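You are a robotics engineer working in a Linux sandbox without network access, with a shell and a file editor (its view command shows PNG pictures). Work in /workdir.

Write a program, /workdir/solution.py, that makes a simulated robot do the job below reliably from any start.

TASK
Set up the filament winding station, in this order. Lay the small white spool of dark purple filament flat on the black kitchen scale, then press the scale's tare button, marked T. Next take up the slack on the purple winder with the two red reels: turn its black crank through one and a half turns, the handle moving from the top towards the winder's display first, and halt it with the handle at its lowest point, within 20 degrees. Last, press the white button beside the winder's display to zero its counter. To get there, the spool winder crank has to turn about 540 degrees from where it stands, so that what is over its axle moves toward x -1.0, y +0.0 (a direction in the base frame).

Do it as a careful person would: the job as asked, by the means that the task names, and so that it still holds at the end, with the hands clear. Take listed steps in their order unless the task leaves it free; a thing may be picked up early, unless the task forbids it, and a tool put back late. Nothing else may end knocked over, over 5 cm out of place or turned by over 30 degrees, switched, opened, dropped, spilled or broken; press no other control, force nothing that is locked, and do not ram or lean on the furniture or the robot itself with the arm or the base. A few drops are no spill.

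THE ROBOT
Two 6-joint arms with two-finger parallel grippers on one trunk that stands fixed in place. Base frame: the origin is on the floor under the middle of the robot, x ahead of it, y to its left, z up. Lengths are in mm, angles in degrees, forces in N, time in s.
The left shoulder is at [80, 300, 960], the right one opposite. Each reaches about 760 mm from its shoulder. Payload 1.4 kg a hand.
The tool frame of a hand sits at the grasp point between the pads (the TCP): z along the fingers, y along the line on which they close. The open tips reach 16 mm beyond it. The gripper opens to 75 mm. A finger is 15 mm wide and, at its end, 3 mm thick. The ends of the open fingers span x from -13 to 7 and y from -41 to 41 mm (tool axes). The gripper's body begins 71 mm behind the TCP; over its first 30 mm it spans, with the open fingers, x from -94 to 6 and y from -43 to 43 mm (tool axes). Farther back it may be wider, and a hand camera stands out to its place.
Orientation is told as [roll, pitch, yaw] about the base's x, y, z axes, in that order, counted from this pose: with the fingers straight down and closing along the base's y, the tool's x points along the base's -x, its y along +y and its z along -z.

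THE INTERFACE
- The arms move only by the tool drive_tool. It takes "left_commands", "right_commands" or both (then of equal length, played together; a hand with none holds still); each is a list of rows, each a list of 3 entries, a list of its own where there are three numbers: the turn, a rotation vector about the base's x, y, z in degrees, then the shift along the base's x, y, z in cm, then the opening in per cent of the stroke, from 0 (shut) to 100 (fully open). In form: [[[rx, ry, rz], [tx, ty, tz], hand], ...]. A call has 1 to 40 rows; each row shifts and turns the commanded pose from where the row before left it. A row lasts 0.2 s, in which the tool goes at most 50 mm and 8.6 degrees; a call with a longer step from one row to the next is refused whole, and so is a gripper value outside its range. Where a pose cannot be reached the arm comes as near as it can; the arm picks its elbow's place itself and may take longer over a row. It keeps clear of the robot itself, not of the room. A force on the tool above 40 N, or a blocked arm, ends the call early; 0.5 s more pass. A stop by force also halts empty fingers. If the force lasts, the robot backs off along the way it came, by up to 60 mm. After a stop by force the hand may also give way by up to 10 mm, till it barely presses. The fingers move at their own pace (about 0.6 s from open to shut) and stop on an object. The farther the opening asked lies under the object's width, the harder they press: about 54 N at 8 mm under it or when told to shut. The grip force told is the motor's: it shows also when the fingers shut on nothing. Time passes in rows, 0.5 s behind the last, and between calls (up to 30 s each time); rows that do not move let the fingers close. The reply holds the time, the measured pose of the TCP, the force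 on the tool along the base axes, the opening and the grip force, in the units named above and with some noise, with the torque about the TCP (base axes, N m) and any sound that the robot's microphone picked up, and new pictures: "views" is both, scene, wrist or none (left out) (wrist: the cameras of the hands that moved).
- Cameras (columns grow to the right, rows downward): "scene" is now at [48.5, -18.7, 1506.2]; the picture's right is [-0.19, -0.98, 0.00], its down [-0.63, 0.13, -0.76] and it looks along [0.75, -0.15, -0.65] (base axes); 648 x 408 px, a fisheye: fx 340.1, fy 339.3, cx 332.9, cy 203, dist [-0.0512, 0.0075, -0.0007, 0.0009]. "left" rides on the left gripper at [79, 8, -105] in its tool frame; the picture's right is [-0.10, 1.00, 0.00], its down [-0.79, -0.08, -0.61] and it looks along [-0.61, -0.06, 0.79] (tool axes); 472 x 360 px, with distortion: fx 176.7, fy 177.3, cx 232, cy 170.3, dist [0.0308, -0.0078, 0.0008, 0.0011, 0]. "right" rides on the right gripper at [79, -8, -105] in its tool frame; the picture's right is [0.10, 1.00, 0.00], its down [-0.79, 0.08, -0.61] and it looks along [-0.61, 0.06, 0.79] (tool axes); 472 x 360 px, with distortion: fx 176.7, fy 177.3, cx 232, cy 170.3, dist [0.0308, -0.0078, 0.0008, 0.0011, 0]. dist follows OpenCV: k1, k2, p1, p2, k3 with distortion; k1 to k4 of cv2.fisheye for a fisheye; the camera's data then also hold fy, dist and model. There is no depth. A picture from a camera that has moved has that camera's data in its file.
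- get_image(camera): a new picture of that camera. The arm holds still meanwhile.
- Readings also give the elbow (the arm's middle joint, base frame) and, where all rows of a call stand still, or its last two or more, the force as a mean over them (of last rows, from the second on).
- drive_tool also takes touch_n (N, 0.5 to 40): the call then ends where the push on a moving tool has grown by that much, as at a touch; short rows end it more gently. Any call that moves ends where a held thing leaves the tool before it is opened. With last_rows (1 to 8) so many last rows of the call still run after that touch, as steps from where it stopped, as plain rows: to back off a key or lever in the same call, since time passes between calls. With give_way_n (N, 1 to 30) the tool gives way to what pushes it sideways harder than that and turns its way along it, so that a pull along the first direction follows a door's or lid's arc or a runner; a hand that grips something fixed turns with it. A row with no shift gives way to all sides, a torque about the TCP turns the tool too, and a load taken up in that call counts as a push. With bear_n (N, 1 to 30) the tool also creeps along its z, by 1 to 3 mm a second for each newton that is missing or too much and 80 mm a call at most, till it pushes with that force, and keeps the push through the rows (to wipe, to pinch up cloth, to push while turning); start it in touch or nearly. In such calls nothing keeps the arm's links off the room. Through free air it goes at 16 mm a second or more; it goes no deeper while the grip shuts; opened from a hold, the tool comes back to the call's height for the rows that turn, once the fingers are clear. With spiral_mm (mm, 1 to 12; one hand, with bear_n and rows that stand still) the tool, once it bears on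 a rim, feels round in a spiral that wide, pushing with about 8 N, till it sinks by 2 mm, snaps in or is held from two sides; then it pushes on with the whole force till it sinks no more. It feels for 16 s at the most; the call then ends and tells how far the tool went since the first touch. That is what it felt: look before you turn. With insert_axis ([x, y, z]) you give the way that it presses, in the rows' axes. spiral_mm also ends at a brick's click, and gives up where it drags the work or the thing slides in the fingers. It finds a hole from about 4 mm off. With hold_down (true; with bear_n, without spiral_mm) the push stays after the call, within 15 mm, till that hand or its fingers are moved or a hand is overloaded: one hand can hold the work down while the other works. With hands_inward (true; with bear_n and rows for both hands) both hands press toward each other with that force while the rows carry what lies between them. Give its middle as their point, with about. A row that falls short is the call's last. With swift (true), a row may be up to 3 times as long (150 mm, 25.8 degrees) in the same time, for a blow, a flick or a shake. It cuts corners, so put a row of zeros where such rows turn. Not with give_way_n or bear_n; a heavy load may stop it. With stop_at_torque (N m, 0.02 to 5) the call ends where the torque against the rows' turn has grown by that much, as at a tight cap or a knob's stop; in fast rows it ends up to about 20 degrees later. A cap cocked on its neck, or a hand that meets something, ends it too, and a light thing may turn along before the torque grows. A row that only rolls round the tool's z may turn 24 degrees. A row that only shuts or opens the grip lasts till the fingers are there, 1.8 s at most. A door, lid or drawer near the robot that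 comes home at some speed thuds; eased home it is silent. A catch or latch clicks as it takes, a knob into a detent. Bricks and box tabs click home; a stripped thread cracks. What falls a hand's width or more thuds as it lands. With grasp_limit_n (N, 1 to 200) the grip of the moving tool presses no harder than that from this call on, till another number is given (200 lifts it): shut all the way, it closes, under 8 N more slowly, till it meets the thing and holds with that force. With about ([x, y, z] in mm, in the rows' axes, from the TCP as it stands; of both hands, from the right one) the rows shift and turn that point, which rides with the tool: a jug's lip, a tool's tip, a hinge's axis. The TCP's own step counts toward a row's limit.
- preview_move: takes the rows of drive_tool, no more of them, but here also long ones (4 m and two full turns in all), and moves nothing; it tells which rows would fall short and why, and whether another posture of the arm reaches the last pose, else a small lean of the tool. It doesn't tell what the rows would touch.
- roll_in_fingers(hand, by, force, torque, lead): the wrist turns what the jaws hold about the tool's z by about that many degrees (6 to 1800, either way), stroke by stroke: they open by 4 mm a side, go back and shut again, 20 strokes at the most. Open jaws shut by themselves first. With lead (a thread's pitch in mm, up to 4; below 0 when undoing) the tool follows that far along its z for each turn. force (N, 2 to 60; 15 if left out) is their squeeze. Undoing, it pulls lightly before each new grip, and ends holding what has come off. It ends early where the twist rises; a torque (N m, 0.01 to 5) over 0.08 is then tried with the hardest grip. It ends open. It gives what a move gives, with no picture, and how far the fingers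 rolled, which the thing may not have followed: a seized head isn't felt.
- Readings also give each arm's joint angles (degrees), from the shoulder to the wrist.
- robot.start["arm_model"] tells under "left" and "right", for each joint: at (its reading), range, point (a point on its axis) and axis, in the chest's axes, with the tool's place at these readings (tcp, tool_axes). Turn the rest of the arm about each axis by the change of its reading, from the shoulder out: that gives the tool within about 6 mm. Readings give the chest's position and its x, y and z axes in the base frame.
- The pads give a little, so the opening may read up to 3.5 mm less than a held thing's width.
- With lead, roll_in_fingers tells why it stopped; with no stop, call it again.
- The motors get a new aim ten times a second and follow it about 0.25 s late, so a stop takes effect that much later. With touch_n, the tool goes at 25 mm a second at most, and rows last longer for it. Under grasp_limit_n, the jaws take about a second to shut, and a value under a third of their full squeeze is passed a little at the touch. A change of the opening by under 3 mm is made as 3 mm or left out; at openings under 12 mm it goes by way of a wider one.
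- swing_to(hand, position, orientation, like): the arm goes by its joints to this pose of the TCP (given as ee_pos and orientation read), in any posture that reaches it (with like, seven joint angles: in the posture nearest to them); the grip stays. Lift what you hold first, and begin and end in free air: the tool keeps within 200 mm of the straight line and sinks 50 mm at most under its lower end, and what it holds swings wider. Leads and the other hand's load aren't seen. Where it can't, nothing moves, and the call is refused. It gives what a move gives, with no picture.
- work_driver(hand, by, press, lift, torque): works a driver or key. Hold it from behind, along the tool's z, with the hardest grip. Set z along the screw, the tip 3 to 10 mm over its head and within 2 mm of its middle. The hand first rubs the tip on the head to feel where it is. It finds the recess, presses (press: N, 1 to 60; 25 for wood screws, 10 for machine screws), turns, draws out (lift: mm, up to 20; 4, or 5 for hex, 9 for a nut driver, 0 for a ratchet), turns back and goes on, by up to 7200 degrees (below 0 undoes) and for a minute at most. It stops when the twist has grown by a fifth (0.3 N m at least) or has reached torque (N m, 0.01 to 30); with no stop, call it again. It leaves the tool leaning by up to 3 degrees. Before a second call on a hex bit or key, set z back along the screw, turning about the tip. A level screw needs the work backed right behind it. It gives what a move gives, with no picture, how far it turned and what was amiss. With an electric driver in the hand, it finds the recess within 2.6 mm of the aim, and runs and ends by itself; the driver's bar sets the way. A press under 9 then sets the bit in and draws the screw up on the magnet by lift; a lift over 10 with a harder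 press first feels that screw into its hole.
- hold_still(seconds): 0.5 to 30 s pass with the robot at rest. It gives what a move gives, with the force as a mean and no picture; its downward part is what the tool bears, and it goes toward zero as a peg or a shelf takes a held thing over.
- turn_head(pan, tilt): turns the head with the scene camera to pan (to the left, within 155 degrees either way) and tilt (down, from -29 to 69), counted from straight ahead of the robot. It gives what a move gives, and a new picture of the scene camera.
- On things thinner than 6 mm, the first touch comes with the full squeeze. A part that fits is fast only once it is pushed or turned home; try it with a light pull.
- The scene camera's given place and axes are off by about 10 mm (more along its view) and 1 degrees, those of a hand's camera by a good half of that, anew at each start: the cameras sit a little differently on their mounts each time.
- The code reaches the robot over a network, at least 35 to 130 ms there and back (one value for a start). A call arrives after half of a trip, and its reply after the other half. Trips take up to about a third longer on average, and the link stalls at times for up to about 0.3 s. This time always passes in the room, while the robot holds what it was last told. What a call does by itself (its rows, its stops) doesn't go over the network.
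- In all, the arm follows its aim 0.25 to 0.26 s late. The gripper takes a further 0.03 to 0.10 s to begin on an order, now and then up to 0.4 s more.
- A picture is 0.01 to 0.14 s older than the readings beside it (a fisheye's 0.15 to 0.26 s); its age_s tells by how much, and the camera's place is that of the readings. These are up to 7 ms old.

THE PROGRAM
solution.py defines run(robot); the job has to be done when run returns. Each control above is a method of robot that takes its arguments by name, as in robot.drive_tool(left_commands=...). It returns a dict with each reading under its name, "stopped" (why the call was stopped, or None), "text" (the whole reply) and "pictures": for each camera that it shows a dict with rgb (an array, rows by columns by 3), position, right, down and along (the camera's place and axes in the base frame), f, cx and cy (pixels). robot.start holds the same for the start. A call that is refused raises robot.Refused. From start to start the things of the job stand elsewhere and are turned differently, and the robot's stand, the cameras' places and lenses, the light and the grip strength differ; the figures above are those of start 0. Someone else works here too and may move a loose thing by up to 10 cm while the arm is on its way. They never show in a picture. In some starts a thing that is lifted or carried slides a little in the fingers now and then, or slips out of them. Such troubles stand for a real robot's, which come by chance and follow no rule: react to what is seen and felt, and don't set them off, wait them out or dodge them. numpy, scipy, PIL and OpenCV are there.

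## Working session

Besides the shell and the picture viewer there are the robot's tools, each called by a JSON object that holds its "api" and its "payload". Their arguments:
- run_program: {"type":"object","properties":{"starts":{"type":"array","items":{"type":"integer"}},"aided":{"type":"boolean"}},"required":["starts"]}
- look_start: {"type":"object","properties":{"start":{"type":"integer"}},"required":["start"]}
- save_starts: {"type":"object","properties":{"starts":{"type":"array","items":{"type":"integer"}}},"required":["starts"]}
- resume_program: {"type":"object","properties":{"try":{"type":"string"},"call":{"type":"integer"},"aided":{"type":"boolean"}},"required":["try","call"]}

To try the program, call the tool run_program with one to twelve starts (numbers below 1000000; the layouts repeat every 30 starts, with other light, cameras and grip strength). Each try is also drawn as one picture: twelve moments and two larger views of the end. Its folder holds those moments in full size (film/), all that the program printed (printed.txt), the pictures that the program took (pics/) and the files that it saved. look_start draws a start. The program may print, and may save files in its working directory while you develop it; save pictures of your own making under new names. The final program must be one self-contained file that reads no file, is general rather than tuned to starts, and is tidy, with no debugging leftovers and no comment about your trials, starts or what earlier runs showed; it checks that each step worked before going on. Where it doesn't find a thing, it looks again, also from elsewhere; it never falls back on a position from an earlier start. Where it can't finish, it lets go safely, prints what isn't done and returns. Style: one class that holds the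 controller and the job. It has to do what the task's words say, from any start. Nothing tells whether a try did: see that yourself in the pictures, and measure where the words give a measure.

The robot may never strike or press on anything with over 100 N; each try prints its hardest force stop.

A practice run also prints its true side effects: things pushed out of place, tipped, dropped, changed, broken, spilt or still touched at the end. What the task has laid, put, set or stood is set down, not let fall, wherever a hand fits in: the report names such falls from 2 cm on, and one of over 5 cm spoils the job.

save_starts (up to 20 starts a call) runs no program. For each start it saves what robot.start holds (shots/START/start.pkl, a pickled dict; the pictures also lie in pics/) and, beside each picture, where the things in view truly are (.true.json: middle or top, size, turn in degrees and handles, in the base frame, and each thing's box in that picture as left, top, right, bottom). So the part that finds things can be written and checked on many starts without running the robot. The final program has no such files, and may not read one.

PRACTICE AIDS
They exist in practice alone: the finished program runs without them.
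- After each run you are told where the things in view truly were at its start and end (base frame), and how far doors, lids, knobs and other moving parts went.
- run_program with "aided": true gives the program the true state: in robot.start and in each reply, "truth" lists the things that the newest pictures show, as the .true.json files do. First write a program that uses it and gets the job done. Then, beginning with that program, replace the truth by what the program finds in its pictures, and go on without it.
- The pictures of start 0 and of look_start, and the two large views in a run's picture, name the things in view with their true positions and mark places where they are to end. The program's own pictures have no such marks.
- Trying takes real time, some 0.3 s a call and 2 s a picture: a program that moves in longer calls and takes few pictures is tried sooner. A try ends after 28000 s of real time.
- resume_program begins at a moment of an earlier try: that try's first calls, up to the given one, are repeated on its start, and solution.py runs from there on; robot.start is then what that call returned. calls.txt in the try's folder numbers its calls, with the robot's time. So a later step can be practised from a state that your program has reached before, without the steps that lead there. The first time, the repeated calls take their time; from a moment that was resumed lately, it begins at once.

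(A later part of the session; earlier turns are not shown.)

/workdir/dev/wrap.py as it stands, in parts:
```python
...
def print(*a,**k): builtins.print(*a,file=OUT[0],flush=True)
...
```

{"api": "run_program", "payload": {"starts": [95,101,104,106,107,109,111,112,114,115,116,118]}}

```text
start 95: the program ran to its end; ended at 196 s after 126 calls; force stops 0; side effects: none; picture: runs/014_start95/film.png
truly, at the start (base frame, mm): part-used spool middle [584.0, 64.0, 881.0], turned 161.0 degrees; kitchen scale pan top [638.0, 250.0, 878.0], turned -90.0 degrees; spool winder crank middle [650.0, -136.0, 993.0], turned to 0.0 degrees (shut 0.0, open 360.0); spool winder zero button middle [502.0, -175.0, 900.0], slid to -0.0 (shut 0.0, open 3.0); kitchen scale middle [620.0, 250.0, 869.0], turned -90.0 degrees; model turret middle [550.0, 580.0, 883.0], turned 0.0 degrees; drying bench third drawer middle [680.0, 396.0, 733.0], slid to 0.0 (shut 0.0, open 330.0); printed knob middle [650.0, 580.0, 874.0], turned 0.0 degrees; drying bench fourth drawer middle [680.0, -31.0, 733.0], slid to 0.0 (shut 0.0, open 330.0); turntable scanner start button middle [812.0, 145.0, 895.0], slid to -0.0 (shut 0.0, open 3.0)
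truly, at the end (base frame, mm): part-used spool middle [643.0, 251.0, 899.0], turned 160.0 degrees; kitchen scale tare button middle [534.0, 195.0, 879.0], slid to -0.0 (shut 0.0, open 2.0); spool winder crank middle [650.0, -136.0, 987.0], turned to 545.0 degrees (shut 0.0, open 360.0); model turret middle [550.0, 580.0, 883.0], turned 0.0 degrees; dark gel tin middle [540.0, 695.0, 870.0], turned -80.0 degrees; load bracket middle [615.0, 670.0, 882.0], turned -70.0 degrees; printed knob middle [650.0, 580.0, 874.0], turned 0.0 degrees; load bracket middle [615.0, 750.0, 882.0], turned -90.0 degrees; kitchen scale middle [620.0, 250.0, 869.0], turned -90.0 degrees; lab oven heat dial middle [694.0, 720.0, 990.0], turned to 0.0 degrees (shut 0.0, open 180.0); lab oven start button middle [700.0, 720.0, 920.0], slid to -0.0 (shut 0.0, open 3.0)
truly, parts that move: spool winder crank turns from 0 (shut) to 360 (open) degrees: 0 at the start, -0.5 to 545 on the way, 545 at the end; spool winder zero button slides from 0 (shut) to 3 (open) mm: -0 at the start, -0 to 3 on the way, -0 at the end; drying bench third drawer slides from 0 (shut) to 330 (open) mm: 0 at the start, 0 to 0 on the way, 0 at the end; drying bench fourth drawer slides from 0 (shut) to 330 (open) mm: 0 at the start, 0 to 0 on the way, 0 at the end; turntable scanner start button slides from 0 (shut) to 3 (open) mm: -0 at the start, -0 to -0 on the way, -0 at the end; lab oven heat dial turns from 0 (shut) to 180 (open) degrees: 0 at the start, 0 to 0 on the way, 0 at the end; lab oven start button slides from 0 (shut) to 3 (open) mm: -0 at the start, -0 to -0 on the way, -0 at the end; turntable scanner table turns from 0 (shut) to 360 (open) degrees: -0 at the start, -0 to -0 on the way, -0 at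 the end
Done: lay the spool on the scale
Done: tare the scale
Done: turn the crank
Done: zero the counter

start 101: the program ran to its end; ended at 202 s after 127 calls; force stops 0; side effects: none; picture: runs/014_start101/film.png
truly, at the start (base frame, mm): part-used spool middle [647.0, 53.0, 881.0], turned 89.0 degrees; kitchen scale pan top [638.0, 250.0, 878.0], turned -90.0 degrees; spool winder crank middle [650.0, -136.0, 993.0], turned to 0.0 degrees (shut 0.0, open 360.0); spool winder zero button middle [502.0, -175.0, 900.0], slid to -0.0 (shut 0.0, open 3.0); kitchen scale middle [620.0, 250.0, 869.0], turned -90.0 degrees; model turret middle [550.0, 580.0, 883.0], turned 0.0 degrees; drying bench third drawer middle [680.0, 396.0, 733.0], slid to 0.0 (shut 0.0, open 330.0); printed knob middle [650.0, 580.0, 874.0], turned 0.0 degrees; drying bench fourth drawer middle [680.0, -31.0, 733.0], slid to 0.0 (shut 0.0, open 330.0); load bracket middle [615.0, 670.0, 882.0], turned -70.0 degrees; turntable scanner start button middle [812.0, 145.0, 895.0], slid to -0.0 (shut 0.0, open 3.0)
truly, at the end (base frame, mm): part-used spool middle [637.0, 251.0, 899.0], turned 86.0 degrees; kitchen scale tare button middle [534.0, 195.0, 879.0], slid to -0.0 (shut 0.0, open 2.0); spool winder crank middle [650.0, -136.0, 987.0], turned to 544.3 degrees (shut 0.0, open 360.0); model turret middle [550.0, 580.0, 883.0], turned 0.0 degrees; dark gel tin middle [540.0, 695.0, 870.0], turned -80.0 degrees; load bracket middle [615.0, 670.0, 882.0], turned -70.0 degrees; printed knob middle [650.0, 580.0, 874.0], turned 0.0 degrees; load bracket middle [615.0, 750.0, 882.0], turned -90.0 degrees; kitchen scale middle [620.0, 250.0, 869.0],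 turned -90.0 degrees; lab oven heat dial middle [694.0, 720.0, 990.0], turned to 0.0 degrees (shut 0.0, open 180.0); lab oven start button middle [700.0, 720.0, 920.0], slid to -0.0 (shut 0.0, open 3.0)
truly, parts that move: spool winder crank turns from 0 (shut) to 360 (open) degrees: 0 at the start, 0 to 544.3 on the way, 544.3 at the end; spool winder zero button slides from 0 (shut) to 3 (open) mm: -0 at the start, -0 to 1.8 on the way, -0 at the end; drying bench third drawer slides from 0 (shut) to 330 (open) mm: 0 at the start, 0 to 0 on the way, 0 at the end; drying bench fourth drawer slides from 0 (shut) to 330 (open) mm: 0 at the start, 0 to 0 on the way, 0 at the end; turntable scanner start button slides from 0 (shut) to 3 (open) mm: -0 at the start, -0 to -0 on the way, -0 at the end; lab oven heat dial turns from 0 (shut) to 180 (open) degrees: 0 at the start, 0 to 0 on the way, 0 at the end; lab oven start button slides from 0 (shut) to 3 (open) mm: -0 at the start, -0 to -0 on the way, -0 at the end; right spare dry box lid turns from 0 (shut) to 115 (open) degrees: -0 at the start, -0 to -0 on the way, -0 at the end
Done: lay the spool on the scale
Done: tare the scale
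Done: turn the crank
Done: zero the counter

start 104: the program ran to its end; ended at 196 s after 126 calls; force stops 0; side effects: none; picture: runs/014_start104/film.png
truly, at the start (base frame, mm): part-used spool middle [590.0, 43.0, 881.0], turned -174.0 degrees; kitchen scale pan top [638.0, 250.0, 878.0], turned -90.0 degrees; spool winder crank middle [650.0, -136.0, 993.0], turned to 0.0 degrees (shut 0.0, open 360.0); spool winder zero button middle [502.0, -175.0, 900.0], slid to -0.0 (shut 0.0, open 3.0); kitchen scale middle [620.0, 250.0, 869.0], turned -90.0 degrees; model turret middle [550.0, 580.0, 883.0], turned 0.0 degrees; drying bench third drawer middle [680.0, 396.0, 733.0], slid to 0.0 (shut 0.0, open 330.0); printed knob middle [650.0, 580.0, 874.0], turned 0.0 degrees; drying bench fourth drawer middle [680.0, -31.0, 733.0], slid to 0.0 (shut 0.0, open 330.0); turntable scanner start button middle [812.0, 145.0, 895.0], slid to -0.0 (shut 0.0, open 3.0)
truly, at the end (base frame, mm): part-used spool middle [637.0, 250.0, 899.0], turned -170.0 degrees; kitchen scale tare button middle [534.0, 195.0, 879.0], slid to -0.0 (shut 0.0, open 2.0); spool winder crank middle [650.0, -136.0, 987.0], turned to 537.5 degrees (shut 0.0, open 360.0); model turret middle [550.0, 580.0, 883.0], turned 0.0 degrees; dark gel tin middle [540.0, 695.0, 870.0], turned -80.0 degrees; load bracket middle [615.0, 670.0, 882.0], turned -70.0 degrees; printed knob middle [650.0, 580.0, 874.0], turned 0.0 degrees; load bracket middle [615.0, 750.0, 882.0], turned -90.0 degrees; kitchen scale middle [620.0, 250.0, 869.0], turned -90.0 degrees; lab oven heat dial middle [694.0, 720.0, 990.0], turned to 0.0 degrees (shut 0.0, open 180.0); lab oven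 start button middle [700.0, 720.0, 920.0], slid to -0.0 (shut 0.0, open 3.0)
truly, parts that move: spool winder crank turns from 0 (shut) to 360 (open) degrees: 0 at the start, -0.1 to 537.5 on the way, 537.5 at the end; spool winder zero button slides from 0 (shut) to 3 (open) mm: -0 at the start, -0 to 3 on the way, -0 at the end; drying bench third drawer slides from 0 (shut) to 330 (open) mm: 0 at the start, 0 to 0 on the way, 0 at the end; drying bench fourth drawer slides from 0 (shut) to 330 (open) mm: 0 at the start, 0 to 0 on the way, 0 at the end; turntable scanner start button slides from 0 (shut) to 3 (open) mm: -0 at the start, -0 to -0 on the way, -0 at the end; lab oven heat dial turns from 0 (shut) to 180 (open) degrees: 0 at the start, 0 to 0 on the way, 0 at the end; lab oven start button slides from 0 (shut) to 3 (open) mm: -0 at the start, -0 to -0 on the way, -0 at the end; right spare dry box lid turns from 0 (shut) to 115 (open) degrees: -0 at the start, -0 to -0 on the way, -0 at the end
Done: lay the spool on the scale
Done: tare the scale
Done: turn the crank
Done: zero the counter

start 106: the program ran to its end; ended at 206 s after 126 calls; force stops 0; side effects: none; picture: runs/014_start106/film.png
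truly, at the start (base frame, mm): part-used spool middle [555.0, 32.0, 881.0], turned 130.0 degrees; kitchen scale pan top [638.0, 250.0, 878.0], turned -90.0 degrees; spool winder crank middle [650.0, -136.0, 993.0], turned to 0.0 degrees (shut 0.0, open 360.0); kitchen scale middle [620.0, 250.0, 869.0], turned -90.0 degrees; model turret middle [550.0, 580.0, 883.0], turned 0.0 degrees; drying bench third drawer middle [680.0, 396.0, 733.0], slid to 0.0 (shut 0.0, open 330.0); printed knob middle [650.0, 580.0, 874.0], turned 0.0 degrees; drying bench fourth drawer middle [680.0, -31.0, 733.0], slid to 0.0 (shut 0.0, open 330.0); load bracket middle [615.0, 670.0, 882.0], turned -70.0 degrees; turntable scanner start button middle [812.0, 145.0, 895.0], slid to -0.0 (shut 0.0, open 3.0); right spare dry box middle [820.0, 430.0, 986.0], turned -90.0 degrees
truly, at the end (base frame, mm): part-used spool middle [641.0, 250.0, 899.0], turned 131.0 degrees; kitchen scale tare button middle [534.0, 195.0, 879.0], slid to -0.0 (shut 0.0, open 2.0); spool winder crank middle [650.0, -136.0, 987.0], turned to 542.5 degrees (shut 0.0, open 360.0); model turret middle [550.0, 580.0, 883.0], turned 0.0 degrees; dark gel tin middle [540.0, 695.0, 870.0], turned -80.0 degrees; printed knob middle [650.0, 580.0, 874.0], turned 0.0 degrees; load bracket middle [615.0, 670.0, 882.0], turned -70.0 degrees; kitchen scale middle [620.0, 250.0, 869.0], turned -90.0 degrees; load bracket middle [615.0, 750.0, 882.0], turned -90.0 degrees; lab oven heat dial middle [694.0, 720.0, 990.0], turned to 0.0 degrees (shut 0.0, open 180.0); lab oven start button middle [700.0, 720.0, 920.0], slid to -0.0 (shut 0.0, open 3.0); drying bench third drawer middle [680.0, 396.0, 733.0], slid to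 0.0 (shut 0.0, open 330.0)
truly, parts that move: spool winder crank turns from 0 (shut) to 360 (open) degrees: 0 at the start, 0 to 542.5 on the way, 542.5 at the end; drying bench third drawer slides from 0 (shut) to 330 (open) mm: 0 at the start, 0 to 0 on the way, 0 at the end; drying bench fourth drawer slides from 0 (shut) to 330 (open) mm: 0 at the start, 0 to 0 on the way, 0 at the end; turntable scanner start button slides from 0 (shut) to 3 (open) mm: -0 at the start, -0 to -0 on the way, -0 at the end; lab oven heat dial turns from 0 (shut) to 180 (open) degrees: 0 at the start, 0 to 0 on the way, 0 at the end; lab oven start button slides from 0 (shut) to 3 (open) mm: -0 at the start, -0 to -0 on the way, -0 at the end; turntable scanner table turns from 0 (shut) to 360 (open) degrees: -0 at the start, -0 to -0 on the way, -0 at the end; right spare dry box lid turns from 0 (shut) to 115 (open) degrees: -0 at the start, -0 to -0 on the way, -0 at the end
Done: lay the spool on the scale
Done: tare the scale
Done: turn the crank
Done: zero the counter

start 107: the program ran to its end; ended at 197 s after 128 calls; force stops 0; side effects: none; picture: runs/014_start107/film.png
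truly, at the start (base frame, mm): part-used spool middle [659.0, 17.0, 881.0], turned 110.0 degrees; kitchen scale pan top [638.0, 250.0, 878.0], turned -90.0 degrees; spool winder crank middle [650.0, -136.0, 993.0], turned to 0.0 degrees (shut 0.0, open 360.0); spool winder zero button middle [502.0, -175.0, 900.0], slid to -0.0 (shut 0.0, open 3.0); kitchen scale middle [620.0, 250.0, 869.0], turned -90.0 degrees; model turret middle [550.0, 580.0, 883.0], turned 0.0 degrees; drying bench third drawer middle [680.0, 396.0, 733.0], slid to 0.0 (shut 0.0, open 330.0); printed knob middle [650.0, 580.0, 874.0], turned 0.0 degrees; drying bench fourth drawer middle [680.0, -31.0, 733.0], slid to 0.0 (shut 0.0, open 330.0); load bracket middle [615.0, 670.0, 882.0], turned -70.0 degrees; turntable scanner start button middle [812.0, 145.0, 895.0], slid to -0.0 (shut 0.0, open 3.0); right spare dry box middle [820.0, 430.0, 986.0], turned -90.0 degrees
truly, at the end (base frame, mm): part-used spool middle [645.0, 246.0, 899.0], turned 108.0 degrees; kitchen scale tare button middle [534.0, 195.0, 879.0], slid to -0.0 (shut 0.0, open 2.0); spool winder crank middle [650.0, -136.0, 987.0], turned to 543.4 degrees (shut 0.0, open 360.0); model turret middle [550.0, 580.0, 883.0], turned 0.0 degrees; dark gel tin middle [540.0, 695.0, 870.0], turned -80.0 degrees; printed knob middle [650.0, 580.0, 874.0], turned 0.0 degrees; load bracket middle [615.0, 670.0, 882.0], turned -70.0 degrees; kitchen scale middle [620.0, 250.0, 869.0], turned -90.0 degrees; load bracket middle [615.0, 750.0, 882.0], turned -90.0 degrees; lab oven heat dial middle [694.0, 720.0, 990.0], turned to 0.0 degrees (shut 0.0, open 180.0); lab oven start button middle [700.0, 720.0, 920.0], slid to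 -0.0 (shut 0.0, open 3.0); drying bench third drawer middle [680.0, 396.0, 733.0], slid to 0.0 (shut 0.0, open 330.0)
truly, parts that move: spool winder crank turns from 0 (shut) to 360 (open) degrees: 0 at the start, -0.3 to 543.4 on the way, 543.4 at the end; spool winder zero button slides from 0 (shut) to 3 (open) mm: -0 at the start, -0 to 3 on the way, -0 at the end; drying bench third drawer slides from 0 (shut) to 330 (open) mm: 0 at the start, 0 to 0 on the way, 0 at the end; drying bench fourth drawer slides from 0 (shut) to 330 (open) mm: 0 at the start, 0 to 0 on the way, 0 at the end; turntable scanner start button slides from 0 (shut) to 3 (open) mm: -0 at the start, -0 to -0 on the way, -0 at the end; lab oven heat dial turns from 0 (shut) to 180 (open) degrees: 0 at the start, 0 to 0 on the way, 0 at the end; lab oven start button slides from 0 (shut) to 3 (open) mm: -0 at the start, -0 to -0 on the way, -0 at the end; turntable scanner table turns from 0 (shut) to 360 (open) degrees: -0 at the start, -0 to -0 on the way, -0 at the end
Done: lay the spool on the scale
Done: tare the scale
Done: turn the crank
Done: zero the counter

start 109: the program ran to its end; ended at 202 s after 126 calls; force stops 0; side effects: none; picture: runs/014_start109/film.png
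truly, at the start (base frame, mm): part-used spool middle [555.0, 20.0, 881.0], turned 135.0 degrees; kitchen scale pan top [638.0, 250.0, 878.0], turned -90.0 degrees; spool winder crank middle [650.0, -136.0, 993.0], turned to 0.0 degrees (shut 0.0, open 360.0); kitchen scale middle [620.0, 250.0, 869.0], turned -90.0 degrees; model turret middle [550.0, 580.0, 883.0], turned 0.0 degrees; drying bench third drawer middle [680.0, 396.0, 733.0], slid to 0.0 (shut 0.0, open 330.0); printed knob middle [650.0, 580.0, 874.0], turned 0.0 degrees; drying bench fourth drawer middle [680.0, -31.0, 733.0], slid to 0.0 (shut 0.0, open 330.0); turntable scanner start button middle [812.0, 145.0, 895.0], slid to -0.0 (shut 0.0, open 3.0)
truly, at the end (base frame, mm): part-used spool middle [643.0, 252.0, 899.0], turned 139.0 degrees; kitchen scale tare button middle [534.0, 195.0, 879.0], slid to -0.0 (shut 0.0, open 2.0); spool winder crank middle [650.0, -136.0, 987.0], turned to 533.7 degrees (shut 0.0, open 360.0); model turret middle [550.0, 580.0, 883.0], turned 0.0 degrees; dark gel tin middle [540.0, 695.0, 870.0], turned -80.0 degrees; printed knob middle [650.0, 580.0, 874.0], turned 0.0 degrees; load bracket middle [615.0, 670.0, 882.0], turned -70.0 degrees; kitchen scale middle [620.0, 250.0, 869.0], turned -90.0 degrees; load bracket middle [615.0, 750.0, 882.0], turned -90.0 degrees; lab oven heat dial middle [694.0, 720.0, 990.0], turned to 0.0 degrees (shut 0.0, open 180.0); lab oven start button middle [700.0, 720.0, 920.0], slid to -0.0 (shut 0.0, open 3.0); drying bench third drawer middle [680.0, 396.0, 733.0], slid to 0.0 (shut 0.0, open 330.0)
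truly, parts that move: spool winder crank turns from 0 (shut) to 360 (open) degrees: 0 at the start, 0 to 533.7 on the way, 533.7 at the end; drying bench third drawer slides from 0 (shut) to 330 (open) mm: 0 at the start, 0 to 0 on the way, 0 at the end; drying bench fourth drawer slides from 0 (shut) to 330 (open) mm: 0 at the start, 0 to 0 on the way, 0 at the end; turntable scanner start button slides from 0 (shut) to 3 (open) mm: -0 at the start, -0 to -0 on the way, -0 at the end; lab oven heat dial turns from 0 (shut) to 180 (open) degrees: 0 at the start, 0 to 0 on the way, 0 at the end; lab oven start button slides from 0 (shut) to 3 (open) mm: -0 at the start, -0 to -0 on the way, -0 at the end; right spare dry box lid turns from 0 (shut) to 115 (open) degrees: -0 at the start, -0 to -0 on the way, -0 at the end; turntable scanner table turns from 0 (shut) to 360 (open) degrees: -0 at the start, -0 to -0 on the way, -0 at the end
Done: lay the spool on the scale
Done: tare the scale
Done: turn the crank
Done: zero the counter

start 111: the program ran to its end; ended at 226 s after 137 calls; force stops 0; side effects: none; picture: runs/014_start111/film.png
truly, at the start (base frame, mm): part-used spool middle [555.0, 53.0, 881.0], turned 75.0 degrees; kitchen scale pan top [638.0, 250.0, 878.0], turned -90.0 degrees; spool winder crank middle [650.0, -136.0, 993.0], turned to 0.0 degrees (shut 0.0, open 360.0); spool winder zero button middle [502.0, -175.0, 900.0], slid to -0.0 (shut 0.0, open 3.0); kitchen scale middle [620.0, 250.0, 869.0], turned -90.0 degrees; drying bench third drawer middle [680.0, 396.0, 733.0], slid to 0.0 (shut 0.0, open 330.0); printed knob middle [650.0, 580.0, 874.0], turned 0.0 degrees; drying bench fourth drawer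 middle [680.0, -31.0, 733.0], slid to 0.0 (shut 0.0, open 330.0); turntable scanner start button middle [812.0, 145.0, 895.0], slid to -0.0 (shut 0.0, open 3.0)
truly, at the end (base frame, mm): part-used spool middle [640.0, 251.0, 899.0], turned 75.0 degrees; kitchen scale tare button middle [534.0, 195.0, 879.0], slid to -0.0 (shut 0.0, open 2.0); spool winder crank middle [650.0, -136.0, 987.0], turned to 538.1 degrees (shut 0.0, open 360.0); model turret middle [550.0, 580.0, 883.0], turned 0.0 degrees; dark gel tin middle [540.0, 695.0, 870.0], turned -80.0 degrees; printed knob middle [650.0, 580.0, 874.0], turned 0.0 degrees; load bracket middle [615.0, 670.0, 882.0], turned -70.0 degrees; kitchen scale middle [620.0, 250.0, 869.0], turned -90.0 degrees; load bracket middle [615.0, 750.0, 882.0], turned -90.0 degrees; lab oven heat dial middle [694.0, 720.0, 990.0], turned to 0.0 degrees (shut 0.0, open 180.0); lab oven start button middle [700.0, 720.0, 920.0], slid to -0.0 (shut 0.0, open 3.0)
truly, parts that move: spool winder crank turns from 0 (shut) to 360 (open) degrees: 0 at the start, 0 to 548.3 on the way, 538.1 at the end; spool winder zero button slides from 0 (shut) to 3 (open) mm: -0 at the start, -0 to 2.7 on the way, -0 at the end; drying bench third drawer slides from 0 (shut) to 330 (open) mm: 0 at the start, 0 to 0 on the way, 0 at the end; drying bench fourth drawer slides from 0 (shut) to 330 (open) mm: 0 at the start, 0 to 0 on the way, 0 at the end; turntable scanner start button slides from 0 (shut) to 3 (open) mm: -0 at the start, -0 to -0 on the way, -0 at the end; lab oven heat dial turns from 0 (shut) to 180 (open) degrees: 0 at the start, 0 to 0 on the way, 0 at the end; lab oven start button slides from 0 (shut) to 3 (open) mm: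 -0 at the start, -0 to -0 on the way, -0 at the end; turntable scanner table turns from 0 (shut) to 360 (open) degrees: -0 at the start, -0 to -0 on the way, -0 at the end
Done: lay the spool on the scale
Done: tare the scale
Done: turn the crank
Done: zero the counter

start 112: the program ran to its end; ended at 196 s after 125 calls; force stops 0; side effects: none; picture: runs/014_start112/film.png
truly, at the start (base frame, mm): part-used spool middle [658.0, 35.0, 881.0], turned 101.0 degrees; kitchen scale pan top [638.0, 250.0, 878.0], turned -90.0 degrees; spool winder crank middle [650.0, -136.0, 993.0], turned to 0.0 degrees (shut 0.0, open 360.0); spool winder zero button middle [502.0, -175.0, 900.0], slid to -0.0 (shut 0.0, open 3.0); kitchen scale middle [620.0, 250.0, 869.0], turned -90.0 degrees; model turret middle [550.0, 580.0, 883.0], turned 0.0 degrees; drying bench third drawer middle [680.0, 396.0, 733.0], slid to 0.0 (shut 0.0, open 330.0); printed knob middle [650.0, 580.0, 874.0], turned 0.0 degrees; drying bench fourth drawer middle [680.0, -31.0, 733.0], slid to 0.0 (shut 0.0, open 330.0); load bracket middle [615.0, 670.0, 882.0], turned -70.0 degrees; turntable scanner start button middle [812.0, 145.0, 895.0], slid to -0.0 (shut 0.0, open 3.0); right spare dry box middle [820.0, 430.0, 986.0], turned -90.0 degrees
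truly, at the end (base frame, mm): part-used spool middle [640.0, 251.0, 899.0], turned 101.0 degrees; kitchen scale tare button middle [534.0, 195.0, 879.0], slid to -0.0 (shut 0.0, open 2.0); spool winder crank middle [650.0, -136.0, 987.0], turned to 533.2 degrees (shut 0.0, open 360.0); model turret middle [550.0, 580.0, 883.0], turned 0.0 degrees; dark gel tin middle [540.0, 695.0, 870.0], turned -80.0 degrees; printed knob middle [650.0, 580.0, 874.0], turned 0.0 degrees; load bracket middle [615.0, 670.0, 882.0], turned -70.0 degrees; load bracket middle [615.0, 750.0, 882.0], turned -90.0 degrees; kitchen scale middle [620.0, 250.0, 869.0], turned -90.0 degrees; lab oven heat dial middle [694.0, 720.0, 990.0], turned to 0.0 degrees (shut 0.0, open 180.0); lab oven start button middle [700.0, 720.0, 920.0], slid to -0.0 (shut 0.0, open 3.0)
truly, parts that move: spool winder crank turns from 0 (shut) to 360 (open) degrees: 0 at the start, -0.1 to 533.2 on the way, 533.2 at the end; spool winder zero button slides from 0 (shut) to 3 (open) mm: -0 at the start, -0 to 3 on the way, -0 at the end; drying bench third drawer slides from 0 (shut) to 330 (open) mm: 0 at the start, 0 to 0 on the way, 0 at the end; drying bench fourth drawer slides from 0 (shut) to 330 (open) mm: 0 at the start, 0 to 0 on the way, 0 at the end; turntable scanner start button slides from 0 (shut) to 3 (open) mm: -0 at the start, -0 to -0 on the way, -0 at the end; lab oven heat dial turns from 0 (shut) to 180 (open) degrees: 0 at the start, 0 to 0 on the way, 0 at the end; lab oven start button slides from 0 (shut) to 3 (open) mm: -0 at the start, -0 to -0 on the way, -0 at the end; turntable scanner table turns from 0 (shut) to 360 (open) degrees: -0 at the start, -0 to -0 on the way, -0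 at the end
Done: lay the spool on the scale
Done: tare the scale
Done: turn the crank
Done: zero the counter

start 114: the program ran to its end; ended at 198 s after 126 calls; force stops 0; side effects: none; picture: runs/014_start114/film.png
truly, at the start (base frame, mm): part-used spool middle [653.0, -6.0, 881.0], turned 14.0 degrees; kitchen scale pan top [638.0, 200.0, 878.0], turned -90.0 degrees; spool winder crank middle [650.0, -186.0, 993.0], turned to 0.0 degrees (shut 0.0, open 360.0); kitchen scale middle [620.0, 200.0, 869.0], turned -90.0 degrees; model turret middle [550.0, 530.0, 883.0], turned 0.0 degrees; drying bench third drawer middle [680.0, 346.0, 733.0], slid to 0.0 (shut 0.0, open 330.0); printed knob middle [650.0, 530.0, 874.0], turned 0.0 degrees; drying bench fourth drawer middle [680.0, -81.0, 733.0], slid to 0.0 (shut 0.0, open 330.0); load bracket middle [615.0, 620.0, 882.0], turned -70.0 degrees; right spare dry box middle [820.0, 380.0, 986.0], turned -90.0 degrees
truly, at the end (base frame, mm): part-used spool middle [641.0, 199.0, 899.0], turned 14.0 degrees; kitchen scale tare button middle [534.0, 145.0, 879.0], slid to -0.0 (shut 0.0, open 2.0); spool winder crank middle [650.0, -186.0, 987.0], turned to 540.5 degrees (shut 0.0, open 360.0); model turret middle [550.0, 530.0, 883.0], turned 0.0 degrees; dark gel tin middle [540.0, 645.0, 870.0], turned -80.0 degrees; load bracket middle [615.0, 620.0, 882.0], turned -70.0 degrees; printed knob middle [650.0, 530.0, 874.0], turned 0.0 degrees; load bracket middle [615.0, 700.0, 882.0], turned -90.0 degrees; lab oven heat dial middle [694.0, 670.0, 990.0], turned to 0.0 degrees (shut 0.0, open 180.0); lab oven start button middle [700.0, 670.0, 920.0], slid to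 -0.0 (shut 0.0, open 3.0); kitchen scale middle [620.0, 200.0, 869.0], turned -90.0 degrees
truly, parts that move: spool winder crank turns from 0 (shut) to 360 (open) degrees: 0 at the start, -0.6 to 540.5 on the way, 540.5 at the end; drying bench third drawer slides from 0 (shut) to 330 (open) mm: 0 at the start, 0 to 0 on the way, 0 at the end; drying bench fourth drawer slides from 0 (shut) to 330 (open) mm: 0 at the start, 0 to 0 on the way, 0 at the end; lab oven heat dial turns from 0 (shut) to 180 (open) degrees: 0 at the start, 0 to 0 on the way, 0 at the end; lab oven start button slides from 0 (shut) to 3 (open) mm: -0 at the start, -0 to -0 on the way, -0 at the end; turntable scanner start button slides from 0 (shut) to 3 (open) mm: -0 at the start, -0 to -0 on the way, -0 at the end; turntable scanner table turns from 0 (shut) to 360 (open) degrees: -0 at the start, -0 to -0 on the way, -0 at the end; right spare dry box lid turns from 0 (shut) to 115 (open) degrees: -0 at the start, -0 to -0 on the way, -0 at the end
Done: lay the spool on the scale
Done: tare the scale
Done: turn the crank
Done: zero the counter

start 115: the program ran to its end; ended at 207 s after 125 calls; force stops 0; side effects: none; picture: runs/014_start115/film.png
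truly, at the start (base frame, mm): part-used spool middle [622.0, 81.0, 881.0], turned -33.0 degrees; kitchen scale pan top [688.0, 300.0, 878.0], turned -90.0 degrees; spool winder crank middle [700.0, -86.0, 993.0], turned to 0.0 degrees (shut 0.0, open 360.0); spool winder zero button middle [552.0, -125.0, 900.0], slid to -0.0 (shut 0.0, open 3.0); kitchen scale middle [670.0, 300.0, 869.0], turned -90.0 degrees; model turret middle [600.0, 630.0, 883.0], turned 0.0 degrees; drying bench third drawer middle [730.0, 446.0, 733.0], slid to 0.0 (shut 0.0, open 330.0); printed knob middle [700.0, 630.0, 874.0], turned 0.0 degrees
truly, at the end (base frame, mm): part-used spool middle [694.0, 297.0, 899.0], turned -34.0 degrees; kitchen scale tare button middle [584.0, 245.0, 879.0], slid to -0.0 (shut 0.0, open 2.0); spool winder crank middle [700.0, -86.0, 987.0], turned to 546.7 degrees (shut 0.0, open 360.0); model turret middle [600.0, 630.0, 883.0], turned 0.0 degrees; dark gel tin middle [590.0, 745.0, 870.0], turned -80.0 degrees; kitchen scale middle [670.0, 300.0, 869.0], turned -90.0 degrees; printed knob middle [700.0, 630.0, 874.0], turned 0.0 degrees; load bracket middle [665.0, 720.0, 882.0], turned -70.0 degrees; dark gel tin middle [590.0, 840.0, 870.0], turned -86.0 degrees
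truly, parts that move: spool winder crank turns from 0 (shut) to 360 (open) degrees: 0 at the start, -0.3 to 546.7 on the way, 546.7 at the end; spool winder zero button slides from 0 (shut) to 3 (open) mm: -0 at the start, -0 to 3 on the way, -0 at the end; drying bench third drawer slides from 0 (shut) to 330 (open) mm: 0 at the start, 0 to 0 on the way, 0 at the end; drying bench fourth drawer slides from 0 (shut) to 330 (open) mm: 0 at the start, 0 to 0 on the way, 0 at the end; turntable scanner table turns from 0 (shut) to 360 (open) degrees: -0 at the start, -0 to -0 on the way, -0 at the end; right spare dry box lid turns from 0 (shut) to 115 (open) degrees: -0 at the start, -0 to -0 on the way, -0 at the end; kitchen scale tare button slides from 0 (shut) to 2 (open) mm: -0 at the start, -0 to 2 on the way, -0 at the end; turntable scanner start button slides from 0 (shut) to 3 (open) mm: -0 at the start, -0 to -0 on the way, -0 at the end
Done: lay the spool on the scale
Done: tare the scale
Done: turn the crank
Done: zero the counter

start 116: the program ran to its end; ended at 235 s after 136 calls; force stops 0; side effects: none; picture: runs/014_start116/film.png
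truly, at the start (base frame, mm): part-used spool middle [609.0, 17.0, 881.0], turned 67.0 degrees; kitchen scale pan top [638.0, 250.0, 878.0], turned -90.0 degrees; kitchen scale tare button middle [534.0, 195.0, 879.0], slid to -0.0 (shut 0.0, open 2.0); spool winder crank middle [650.0, -136.0, 993.0], turned to 0.0 degrees (shut 0.0, open 360.0); spool winder zero button middle [502.0, -175.0, 900.0], slid to -0.0 (shut 0.0, open 3.0); kitchen scale middle [620.0, 250.0, 869.0], turned -90.0 degrees; model turret middle [550.0, 580.0, 883.0], turned 0.0 degrees; drying bench third drawer middle [680.0, 396.0, 733.0], slid to 0.0 (shut 0.0, open 330.0); printed knob middle [650.0, 580.0, 874.0], turned 0.0 degrees; drying bench fourth drawer middle [680.0, -31.0, 733.0], slid to 0.0 (shut 0.0, open 330.0); load bracket middle [615.0, 670.0, 882.0], turned -70.0 degrees; turntable scanner start button middle [812.0, 145.0, 895.0], slid to -0.0 (shut 0.0, open 3.0)
truly, at the end (base frame, mm): part-used spool middle [642.0, 248.0, 899.0], turned 69.0 degrees; kitchen scale tare button middle [534.0, 195.0, 879.0], slid to -0.0 (shut 0.0, open 2.0); spool winder crank middle [650.0, -136.0, 987.0], turned to 539.0 degrees (shut 0.0, open 360.0); model turret middle [550.0, 580.0, 883.0], turned 0.0 degrees; dark gel tin middle [540.0, 695.0, 870.0], turned -80.0 degrees; printed knob middle [650.0, 580.0, 874.0], turned 0.0 degrees; load bracket middle [615.0, 670.0, 882.0], turned -70.0 degrees; load bracket middle [615.0, 750.0, 882.0], turned -90.0 degrees; kitchen scale middle [620.0, 250.0, 869.0], turned -90.0 degrees; lab oven heat dial middle [694.0, 720.0, 990.0], turned to 0.0 degrees (shut 0.0, open 180.0); lab oven start button middle [700.0, 720.0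, 920.0], slid to -0.0 (shut 0.0, open 3.0)
truly, parts that move: kitchen scale tare button slides from 0 (shut) to 2 (open) mm: -0 at the start, -0 to 1.4 on the way, -0 at the end; spool winder crank turns from 0 (shut) to 360 (open) degrees: 0 at the start, 0 to 539 on the way, 539 at the end; spool winder zero button slides from 0 (shut) to 3 (open) mm: -0 at the start, -0 to 3 on the way, -0 at the end; drying bench third drawer slides from 0 (shut) to 330 (open) mm: 0 at the start, 0 to 0 on the way, 0 at the end; drying bench fourth drawer slides from 0 (shut) to 330 (open) mm: 0 at the start, 0 to 0 on the way, 0 at the end; turntable scanner start button slides from 0 (shut) to 3 (open) mm: -0 at the start, -0 to -0 on the way, -0 at the end; lab oven heat dial turns from 0 (shut) to 180 (open) degrees: 0 at the start, 0 to 0 on the way, 0 at the end; lab oven start button slides from 0 (shut) to 3 (open) mm: -0 at the start, -0 to -0 on the way, -0 at the end
Done: lay the spool on the scale
Done: tare the scale
Done: turn the crank
Done: zero the counter

start 118: the program ran to its end; ended at 210 s after 125 calls; force stops 0; side effects: none; picture: runs/014_start118/film.png
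truly, at the start (base frame, mm): part-used spool middle [658.0, 53.0, 881.0], turned -58.0 degrees; kitchen scale pan top [638.0, 250.0, 878.0], turned -90.0 degrees; spool winder crank middle [650.0, -136.0, 993.0], turned to 0.0 degrees (shut 0.0, open 360.0); spool winder zero button middle [502.0, -175.0, 900.0], slid to -0.0 (shut 0.0, open 3.0); kitchen scale middle [620.0, 250.0, 869.0], turned -90.0 degrees; model turret middle [550.0, 580.0, 883.0], turned 0.0 degrees; drying bench third drawer middle [680.0, 396.0, 733.0], slid to 0.0 (shut 0.0, open 330.0); printed knob middle [650.0, 580.0, 874.0], turned 0.0 degrees; drying bench fourth drawer middle [680.0, -31.0, 733.0], slid to 0.0 (shut 0.0, open 330.0); load bracket middle [615.0, 670.0, 882.0], turned -70.0 degrees; turntable scanner start button middle [812.0, 145.0, 895.0], slid to -0.0 (shut 0.0, open 3.0)
truly, at the end (base frame, mm): part-used spool middle [642.0, 251.0, 899.0], turned -55.0 degrees; kitchen scale tare button middle [534.0, 195.0, 879.0], slid to -0.0 (shut 0.0, open 2.0); spool winder crank middle [650.0, -136.0, 987.0], turned to 542.2 degrees (shut 0.0, open 360.0); model turret middle [550.0, 580.0, 883.0], turned 0.0 degrees; dark gel tin middle [540.0, 695.0, 870.0], turned -80.0 degrees; printed knob middle [650.0, 580.0, 874.0], turned 0.0 degrees; load bracket middle [615.0, 670.0, 882.0], turned -70.0 degrees; load bracket middle [615.0, 750.0, 882.0], turned -90.0 degrees; kitchen scale middle [620.0, 250.0, 869.0], turned -90.0 degrees; lab oven heat dial middle [694.0, 720.0, 990.0], turned to 0.0 degrees (shut 0.0, open 180.0); lab oven start button middle [700.0, 720.0, 920.0], slid to -0.0 (shut 0.0, open 3.0)
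truly, parts that move: spool winder crank turns from 0 (shut) to 360 (open) degrees: 0 at the start, 0 to 542.2 on the way, 542.2 at the end; spool winder zero button slides from 0 (shut) to 3 (open) mm: -0 at the start, -0 to 2.8 on the way, -0 at the end; drying bench third drawer slides from 0 (shut) to 330 (open) mm: 0 at the start, 0 to 0 on the way, 0 at the end; drying bench fourth drawer slides from 0 (shut) to 330 (open) mm: 0 at the start, 0 to 0 on the way, 0 at the end; turntable scanner start button slides from 0 (shut) to 3 (open) mm: -0 at the start, -0 to -0 on the way, -0 at the end; lab oven heat dial turns from 0 (shut) to 180 (open) degrees: 0 at the start, 0 to 0 on the way, 0 at the end; lab oven start button slides from 0 (shut) to 3 (open) mm: -0 at the start, -0 to -0 on the way, -0 at the end; right spare dry box lid turns from 0 (shut) to 115 (open) degrees: -0 at the start, -0 to -0 on the way, -0 at the end
Done: lay the spool on the scale
Done: tare the scale
Done: turn the crank
Done: zero the counter
```

```bash
cd /workdir; cat > dev/sum.py <<'E'
import sys,glob,re
for d in sorted(sum((glob.glob(a) for a in sys.argv[1:]),[])):
    L=open(d+'/debug.txt').read().split('\n')
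    q={}
    for l in L:
        m=re.search(r'FIT (\w+) (\S*) q=([\d.]+)',l)
        if m and not (m[1]=='SPOOL' and m[2]=='lay_spool' and float(m[3])<0.47): q.setdefault(m[1],[]).append(float(m[3]))
    sp=[re.search(r'd \[(.*?)\]',l)[1].split() for l in L if 'FIT SPOOL' in l and ('grip_spool' in l or 'held' in l)]
    print(d[5:],{k:min(v) for k,v in q.items()},'Z',''.join(l.split()[1][0] for l in L if 'ZERO' in l),[l.strip()[3:] for l in L if '>>' in l or ('##' in l and 'Done' not in l)])
    print('      spool d',' | '.join(' '.join(s) for s in sp))
E
python3 dev/sum.py 'runs/013_*' 'runs/014_*'
```

```text
013_start60 {'SCALE': 0.6, 'SPOOL': 0.73, 'tips': 0.59, 'COUNTER': 0.79, 'crank': 0.74, 'handle': 0.69} Z TT ['heard: click', 'heard: click']
      spool d 15.7 7.5 9.6 | -0.4 2.3 -1.6 | -0.7 3.7 4. | -0.7 3.4 4. | -0.6 3.2 3.9
013_start62 {'SCALE': 0.94, 'SPOOL': 0.79, 'tips': 0.58, 'COUNTER': 0.79, 'crank': 0.57, 'handle': 0.71} Z TT ['heard: click', 'heard: click']
      spool d 3.6 -2. -9. | -0.9 -0.3 -2. | 0.9 2.8 -4. | -0.4 3.6 -5. | 0.6 2.8 -3.4
013_start63 {'SCALE': 0.92, 'SPOOL': 0.74, 'tips': 0.59, 'COUNTER': 0.85, 'crank': 0.72, 'handle': 0.68} Z TT ['heard: click', 'heard: click, click']
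      spool d -21.8 -11.1 2.1 | 1.6 0.7 -1.7 | -2.3 0.9 -2.2 | -2.1 1. -1.2 | -1.3 0.8 -2.5
013_start64 {'SCALE': 0.92, 'SPOOL': 0.76, 'tips': 0.44, 'COUNTER': 0.79, 'crank': 0.67, 'handle': 0.75} Z TT ['heard: click', 'heard: click, click']
      spool d -15.6 -0.3 10.6 | -0.1 1.9 -0.1 | -0.5 2.9 -2.4 | -0.8 2.8 -2.3 | -0.7 3.1 -2.1
013_start67 {'SCALE': 0.89, 'SPOOL': 0.83, 'tips': 0.49, 'COUNTER': 0.86, 'crank': 0.69, 'handle': 0.7} Z TT ['heard: click', 'heard: click, click']
      spool d 4.9 -20.1 -1. | 1.2 4.3 1.6 | -1.9 3.6 1.2 | -1.6 2.9 0.8 | -1.8 3.3 1.1
013_start69 {'SCALE': 0.87, 'SPOOL': 0.76, 'tips': 0.62, 'COUNTER': 0.86, 'crank': 0.67, 'handle': 0.67} Z TT ['heard: click', 'heard: click']
      spool d -7.5 -3.5 -0.5 | 1.7 1.9 0.6 | -4.4 2.8 2.3 | -4.5 2.9 2.3 | -4.3 3.2 2.7
013_start70 {'SCALE': 0.89, 'SPOOL': 0.74, 'tips': 0.47, 'COUNTER': 0.81, 'crank': 0.65, 'handle': 0.73} Z TT ['heard: click', 'heard: click']
      spool d -0.1 -9.9 22.3 | 0.5 2.4 0.2 | 0.1 3.5 3.4 | 0.3 3.3 1.5 | 0.2 3.5 1.7
013_start73 {'SCALE': 0.89, 'SPOOL': 0.71, 'tips': 0.53, 'COUNTER': 0.86, 'crank': 0.72, 'handle': 0.74} Z TT ['heard: click', 'heard: click, click', 'heard: click']
      spool d -12.5 -5. 2.7 | 1. 4.3 2.3 | -3.5 4.2 1.7 | -3.5 4.2 0.7 | -3.8 4.2 1.3
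013_start75 {'SCALE': 0.95, 'SPOOL': 0.79, 'tips': 0.55, 'COUNTER': 0.73, 'crank': 0.59, 'handle': 0.7} Z TT ['heard: click', 'heard: click', 'heard: click']
      spool d 5. 4.7 4.4 | -0.7 5.8 2.3 | 0.1 2.5 1.1 | 0.6 2.8 0.9 | 0.6 2.7 0.9
013_start78 {'SCALE': 0.62, 'SPOOL': 0.68, 'tips': 0.52, 'COUNTER': 0.8, 'crank': 0.67, 'handle': 0.68} Z TT ['heard: click', 'heard: click, click', 'heard: click']
      spool d -7.6 7.4 3.6 | 0.5 2.9 0. | 1.5 1.1 -5.5 | 1.4 1.6 -4.3 | 1.5 1.4 -5.1 | 4. -6.1 3. | 0.9 4. 0.2 | 0.4 1.2 -1.8 | 0.6 1.7 -0.7 | 0.7 2.1 -0.5
013_start80 {'SCALE': 0.88, 'SPOOL': 0.71, 'tips': 0.58, 'COUNTER': 0.76, 'crank': 0.54, 'handle': 0.75} Z TT ["left hand out of reach, approached as far as the arm can: row 1 (row 1: the arm can't take that pose from this posture; short by 0.0 mm and 3.0 degrees)", 'heard: click', 'heard: click, click', 'heard: click']
      spool d 8. -16.4 -1.4 | -0.7 3.4 2.2 | -3.4 2.6 -1.8 | -3.4 2.8 -2. | -2.9 2.4 -2.1
013_start83 {'SCALE': 0.93, 'SPOOL': 0.78, 'tips': 0.51, 'COUNTER': 0.72, 'crank': 0.66, 'handle': 0.8} Z TT ['heard: click', 'heard: click']
      spool d 5. -9.3 -11.9 | 0.3 5.4 2. | 1.8 1.2 -4.9 | 2. 0.9 -4.9 | 1.8 2.2 -4.6
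014_start101 {'SCALE': 0.84, 'SPOOL': 0.73, 'tips': 0.52, 'COUNTER': 0.76, 'crank': 0.7, 'handle': 0.77} Z TT ['heard: click', 'heard: click']
      spool d 7.9 -1.9 10.6 | 1.6 0.7 -4.8 | -1.7 3.7 1.9 | -1.9 4.5 3.1 | -1.5 3.7 3.1
014_start104 {'SCALE': 0.9, 'SPOOL': 0.73, 'tips': 0.46, 'COUNTER': 0.7, 'crank': 0.65, 'handle': 0.72} Z TT ['heard: click', 'heard: click', 'heard: click, click']
      spool d -10.9 -6.8 -17.8 | 1.4 0.2 -2. | 1.5 1.2 0.1 | 1.7 1.5 0.9 | 1.6 1.2 1.
014_start106 {'SCALE': 0.95, 'SPOOL': 0.77, 'tips': 0.52, 'COUNTER': 0.86, 'crank': 0.69, 'handle': 0.78} Z TT ['heard: click', 'heard: click, click']
      spool d -15.4 -12.7 5.1 | 0.2 2.9 0.6 | -0.4 2.5 1.1 | -0.2 2.3 1.1 | -0.5 2.4 0.8
014_start107 {'SCALE': 0.94, 'SPOOL': 0.77, 'tips': 0.49, 'COUNTER': 0.81, 'crank': 0.67, 'handle': 0.81} Z TT ['heard: click', 'heard: click', 'heard: click, click']
      spool d 2.7 4.1 -0.4 | 2.5 3.6 2.1 | -2.3 2.1 -2.8 | -2. 2.2 -1.8 | -1.7 1.9 -2.
014_start109 {'SCALE': 0.78, 'SPOOL': 0.78, 'tips': 0.57, 'COUNTER': 0.84, 'crank': 0.66, 'handle': 0.64} Z TT ['heard: click', 'heard: click, click']
      spool d -1.2 -10.6 2.8 | 1.1 1. 0.9 | 1.2 3.4 3.6 | 1.2 3.2 3.8 | 1.1 3.5 4.4
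014_start111 {'SCALE': 0.84, 'SPOOL': 0.75, 'tips': 0.52, 'COUNTER': 0.81, 'crank': 0.44, 'handle': 0.71} Z TT ['heard: click', 'heard: click']
      spool d 3.3 -8.3 17.8 | 0.5 1. 2.1 | 0.5 2.7 1.4 | 0.3 2.3 0.7 | 0.4 2.5 0.7
014_start112 {'SCALE': 0.96, 'SPOOL': 0.78, 'tips': 0.52, 'COUNTER': 0.76, 'crank': 0.69, 'handle': 0.71} Z TT ['heard: click', 'heard: click']
      spool d -7.1 8.4 5. | 0.2 0.9 -1. | -1.8 2.6 -3. | -1.6 2.5 -3.8 | -2.3 2.3 -3.6
014_start114 {'SCALE': 0.81, 'SPOOL': 0.79, 'tips': 0.56, 'COUNTER': 0.79, 'crank': 0.7, 'handle': 0.75} Z TT ['heard: click', 'heard: click']
      spool d 14.4 -6.2 19.6 | 1. 4. 1.7 | -0.2 3.2 -0.9 | -0.3 3. -0.8 | -0.4 3.3 -1.1
014_start115 {'SCALE': 0.95, 'SPOOL': 0.69, 'tips': 0.65, 'COUNTER': 0.82, 'crank': 0.64, 'handle': 0.73} Z TT ['heard: click', 'heard: click, click', 'heard: click']
      spool d -2.9 -12.9 5. | 0.1 4.5 1.1 | -2.2 3.4 0.6 | -2.3 3.3 -0. | -2.2 3.3 0.6
014_start116 {'SCALE': 0.91, 'SPOOL': 0.8, 'tips': 0.51, 'COUNTER': 0.77, 'crank': 0.57, 'handle': 0.67} Z TT ['heard: click', 'heard: click']
      spool d 22.1 3.2 11.8 | -0.2 1.8 -2.6 | -0.6 1.1 1.3 | -0.3 1.6 2. | 0.4 1.6 1.6
014_start118 {'SCALE': 0.84, 'SPOOL': 0.74, 'tips': 0.6, 'COUNTER': 0.72, 'crank': 0.65, 'handle': 0.8} Z TT ['heard: click', 'heard: click']
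      spool d 10.5 -26.3 11.8 | 1.2 2.9 -1.1 | 0.3 0.6 -3.5 | 1.1 2.2 -2.1 | 1. 0.6 -2.
014_start95 {'SCALE': 0.6, 'SPOOL': 0.75, 'tips': 0.47, 'COUNTER': 0.87, 'crank': 0.71, 'handle': 0.78} Z TT ['heard: click', 'heard: click']
      spool d 5.2 6.9 -5. | -0.6 -3.3 -4.5 | -2.9 2.9 -1.7 | -3. 3.2 -2.1 | -3. 2.6 -1.1
```

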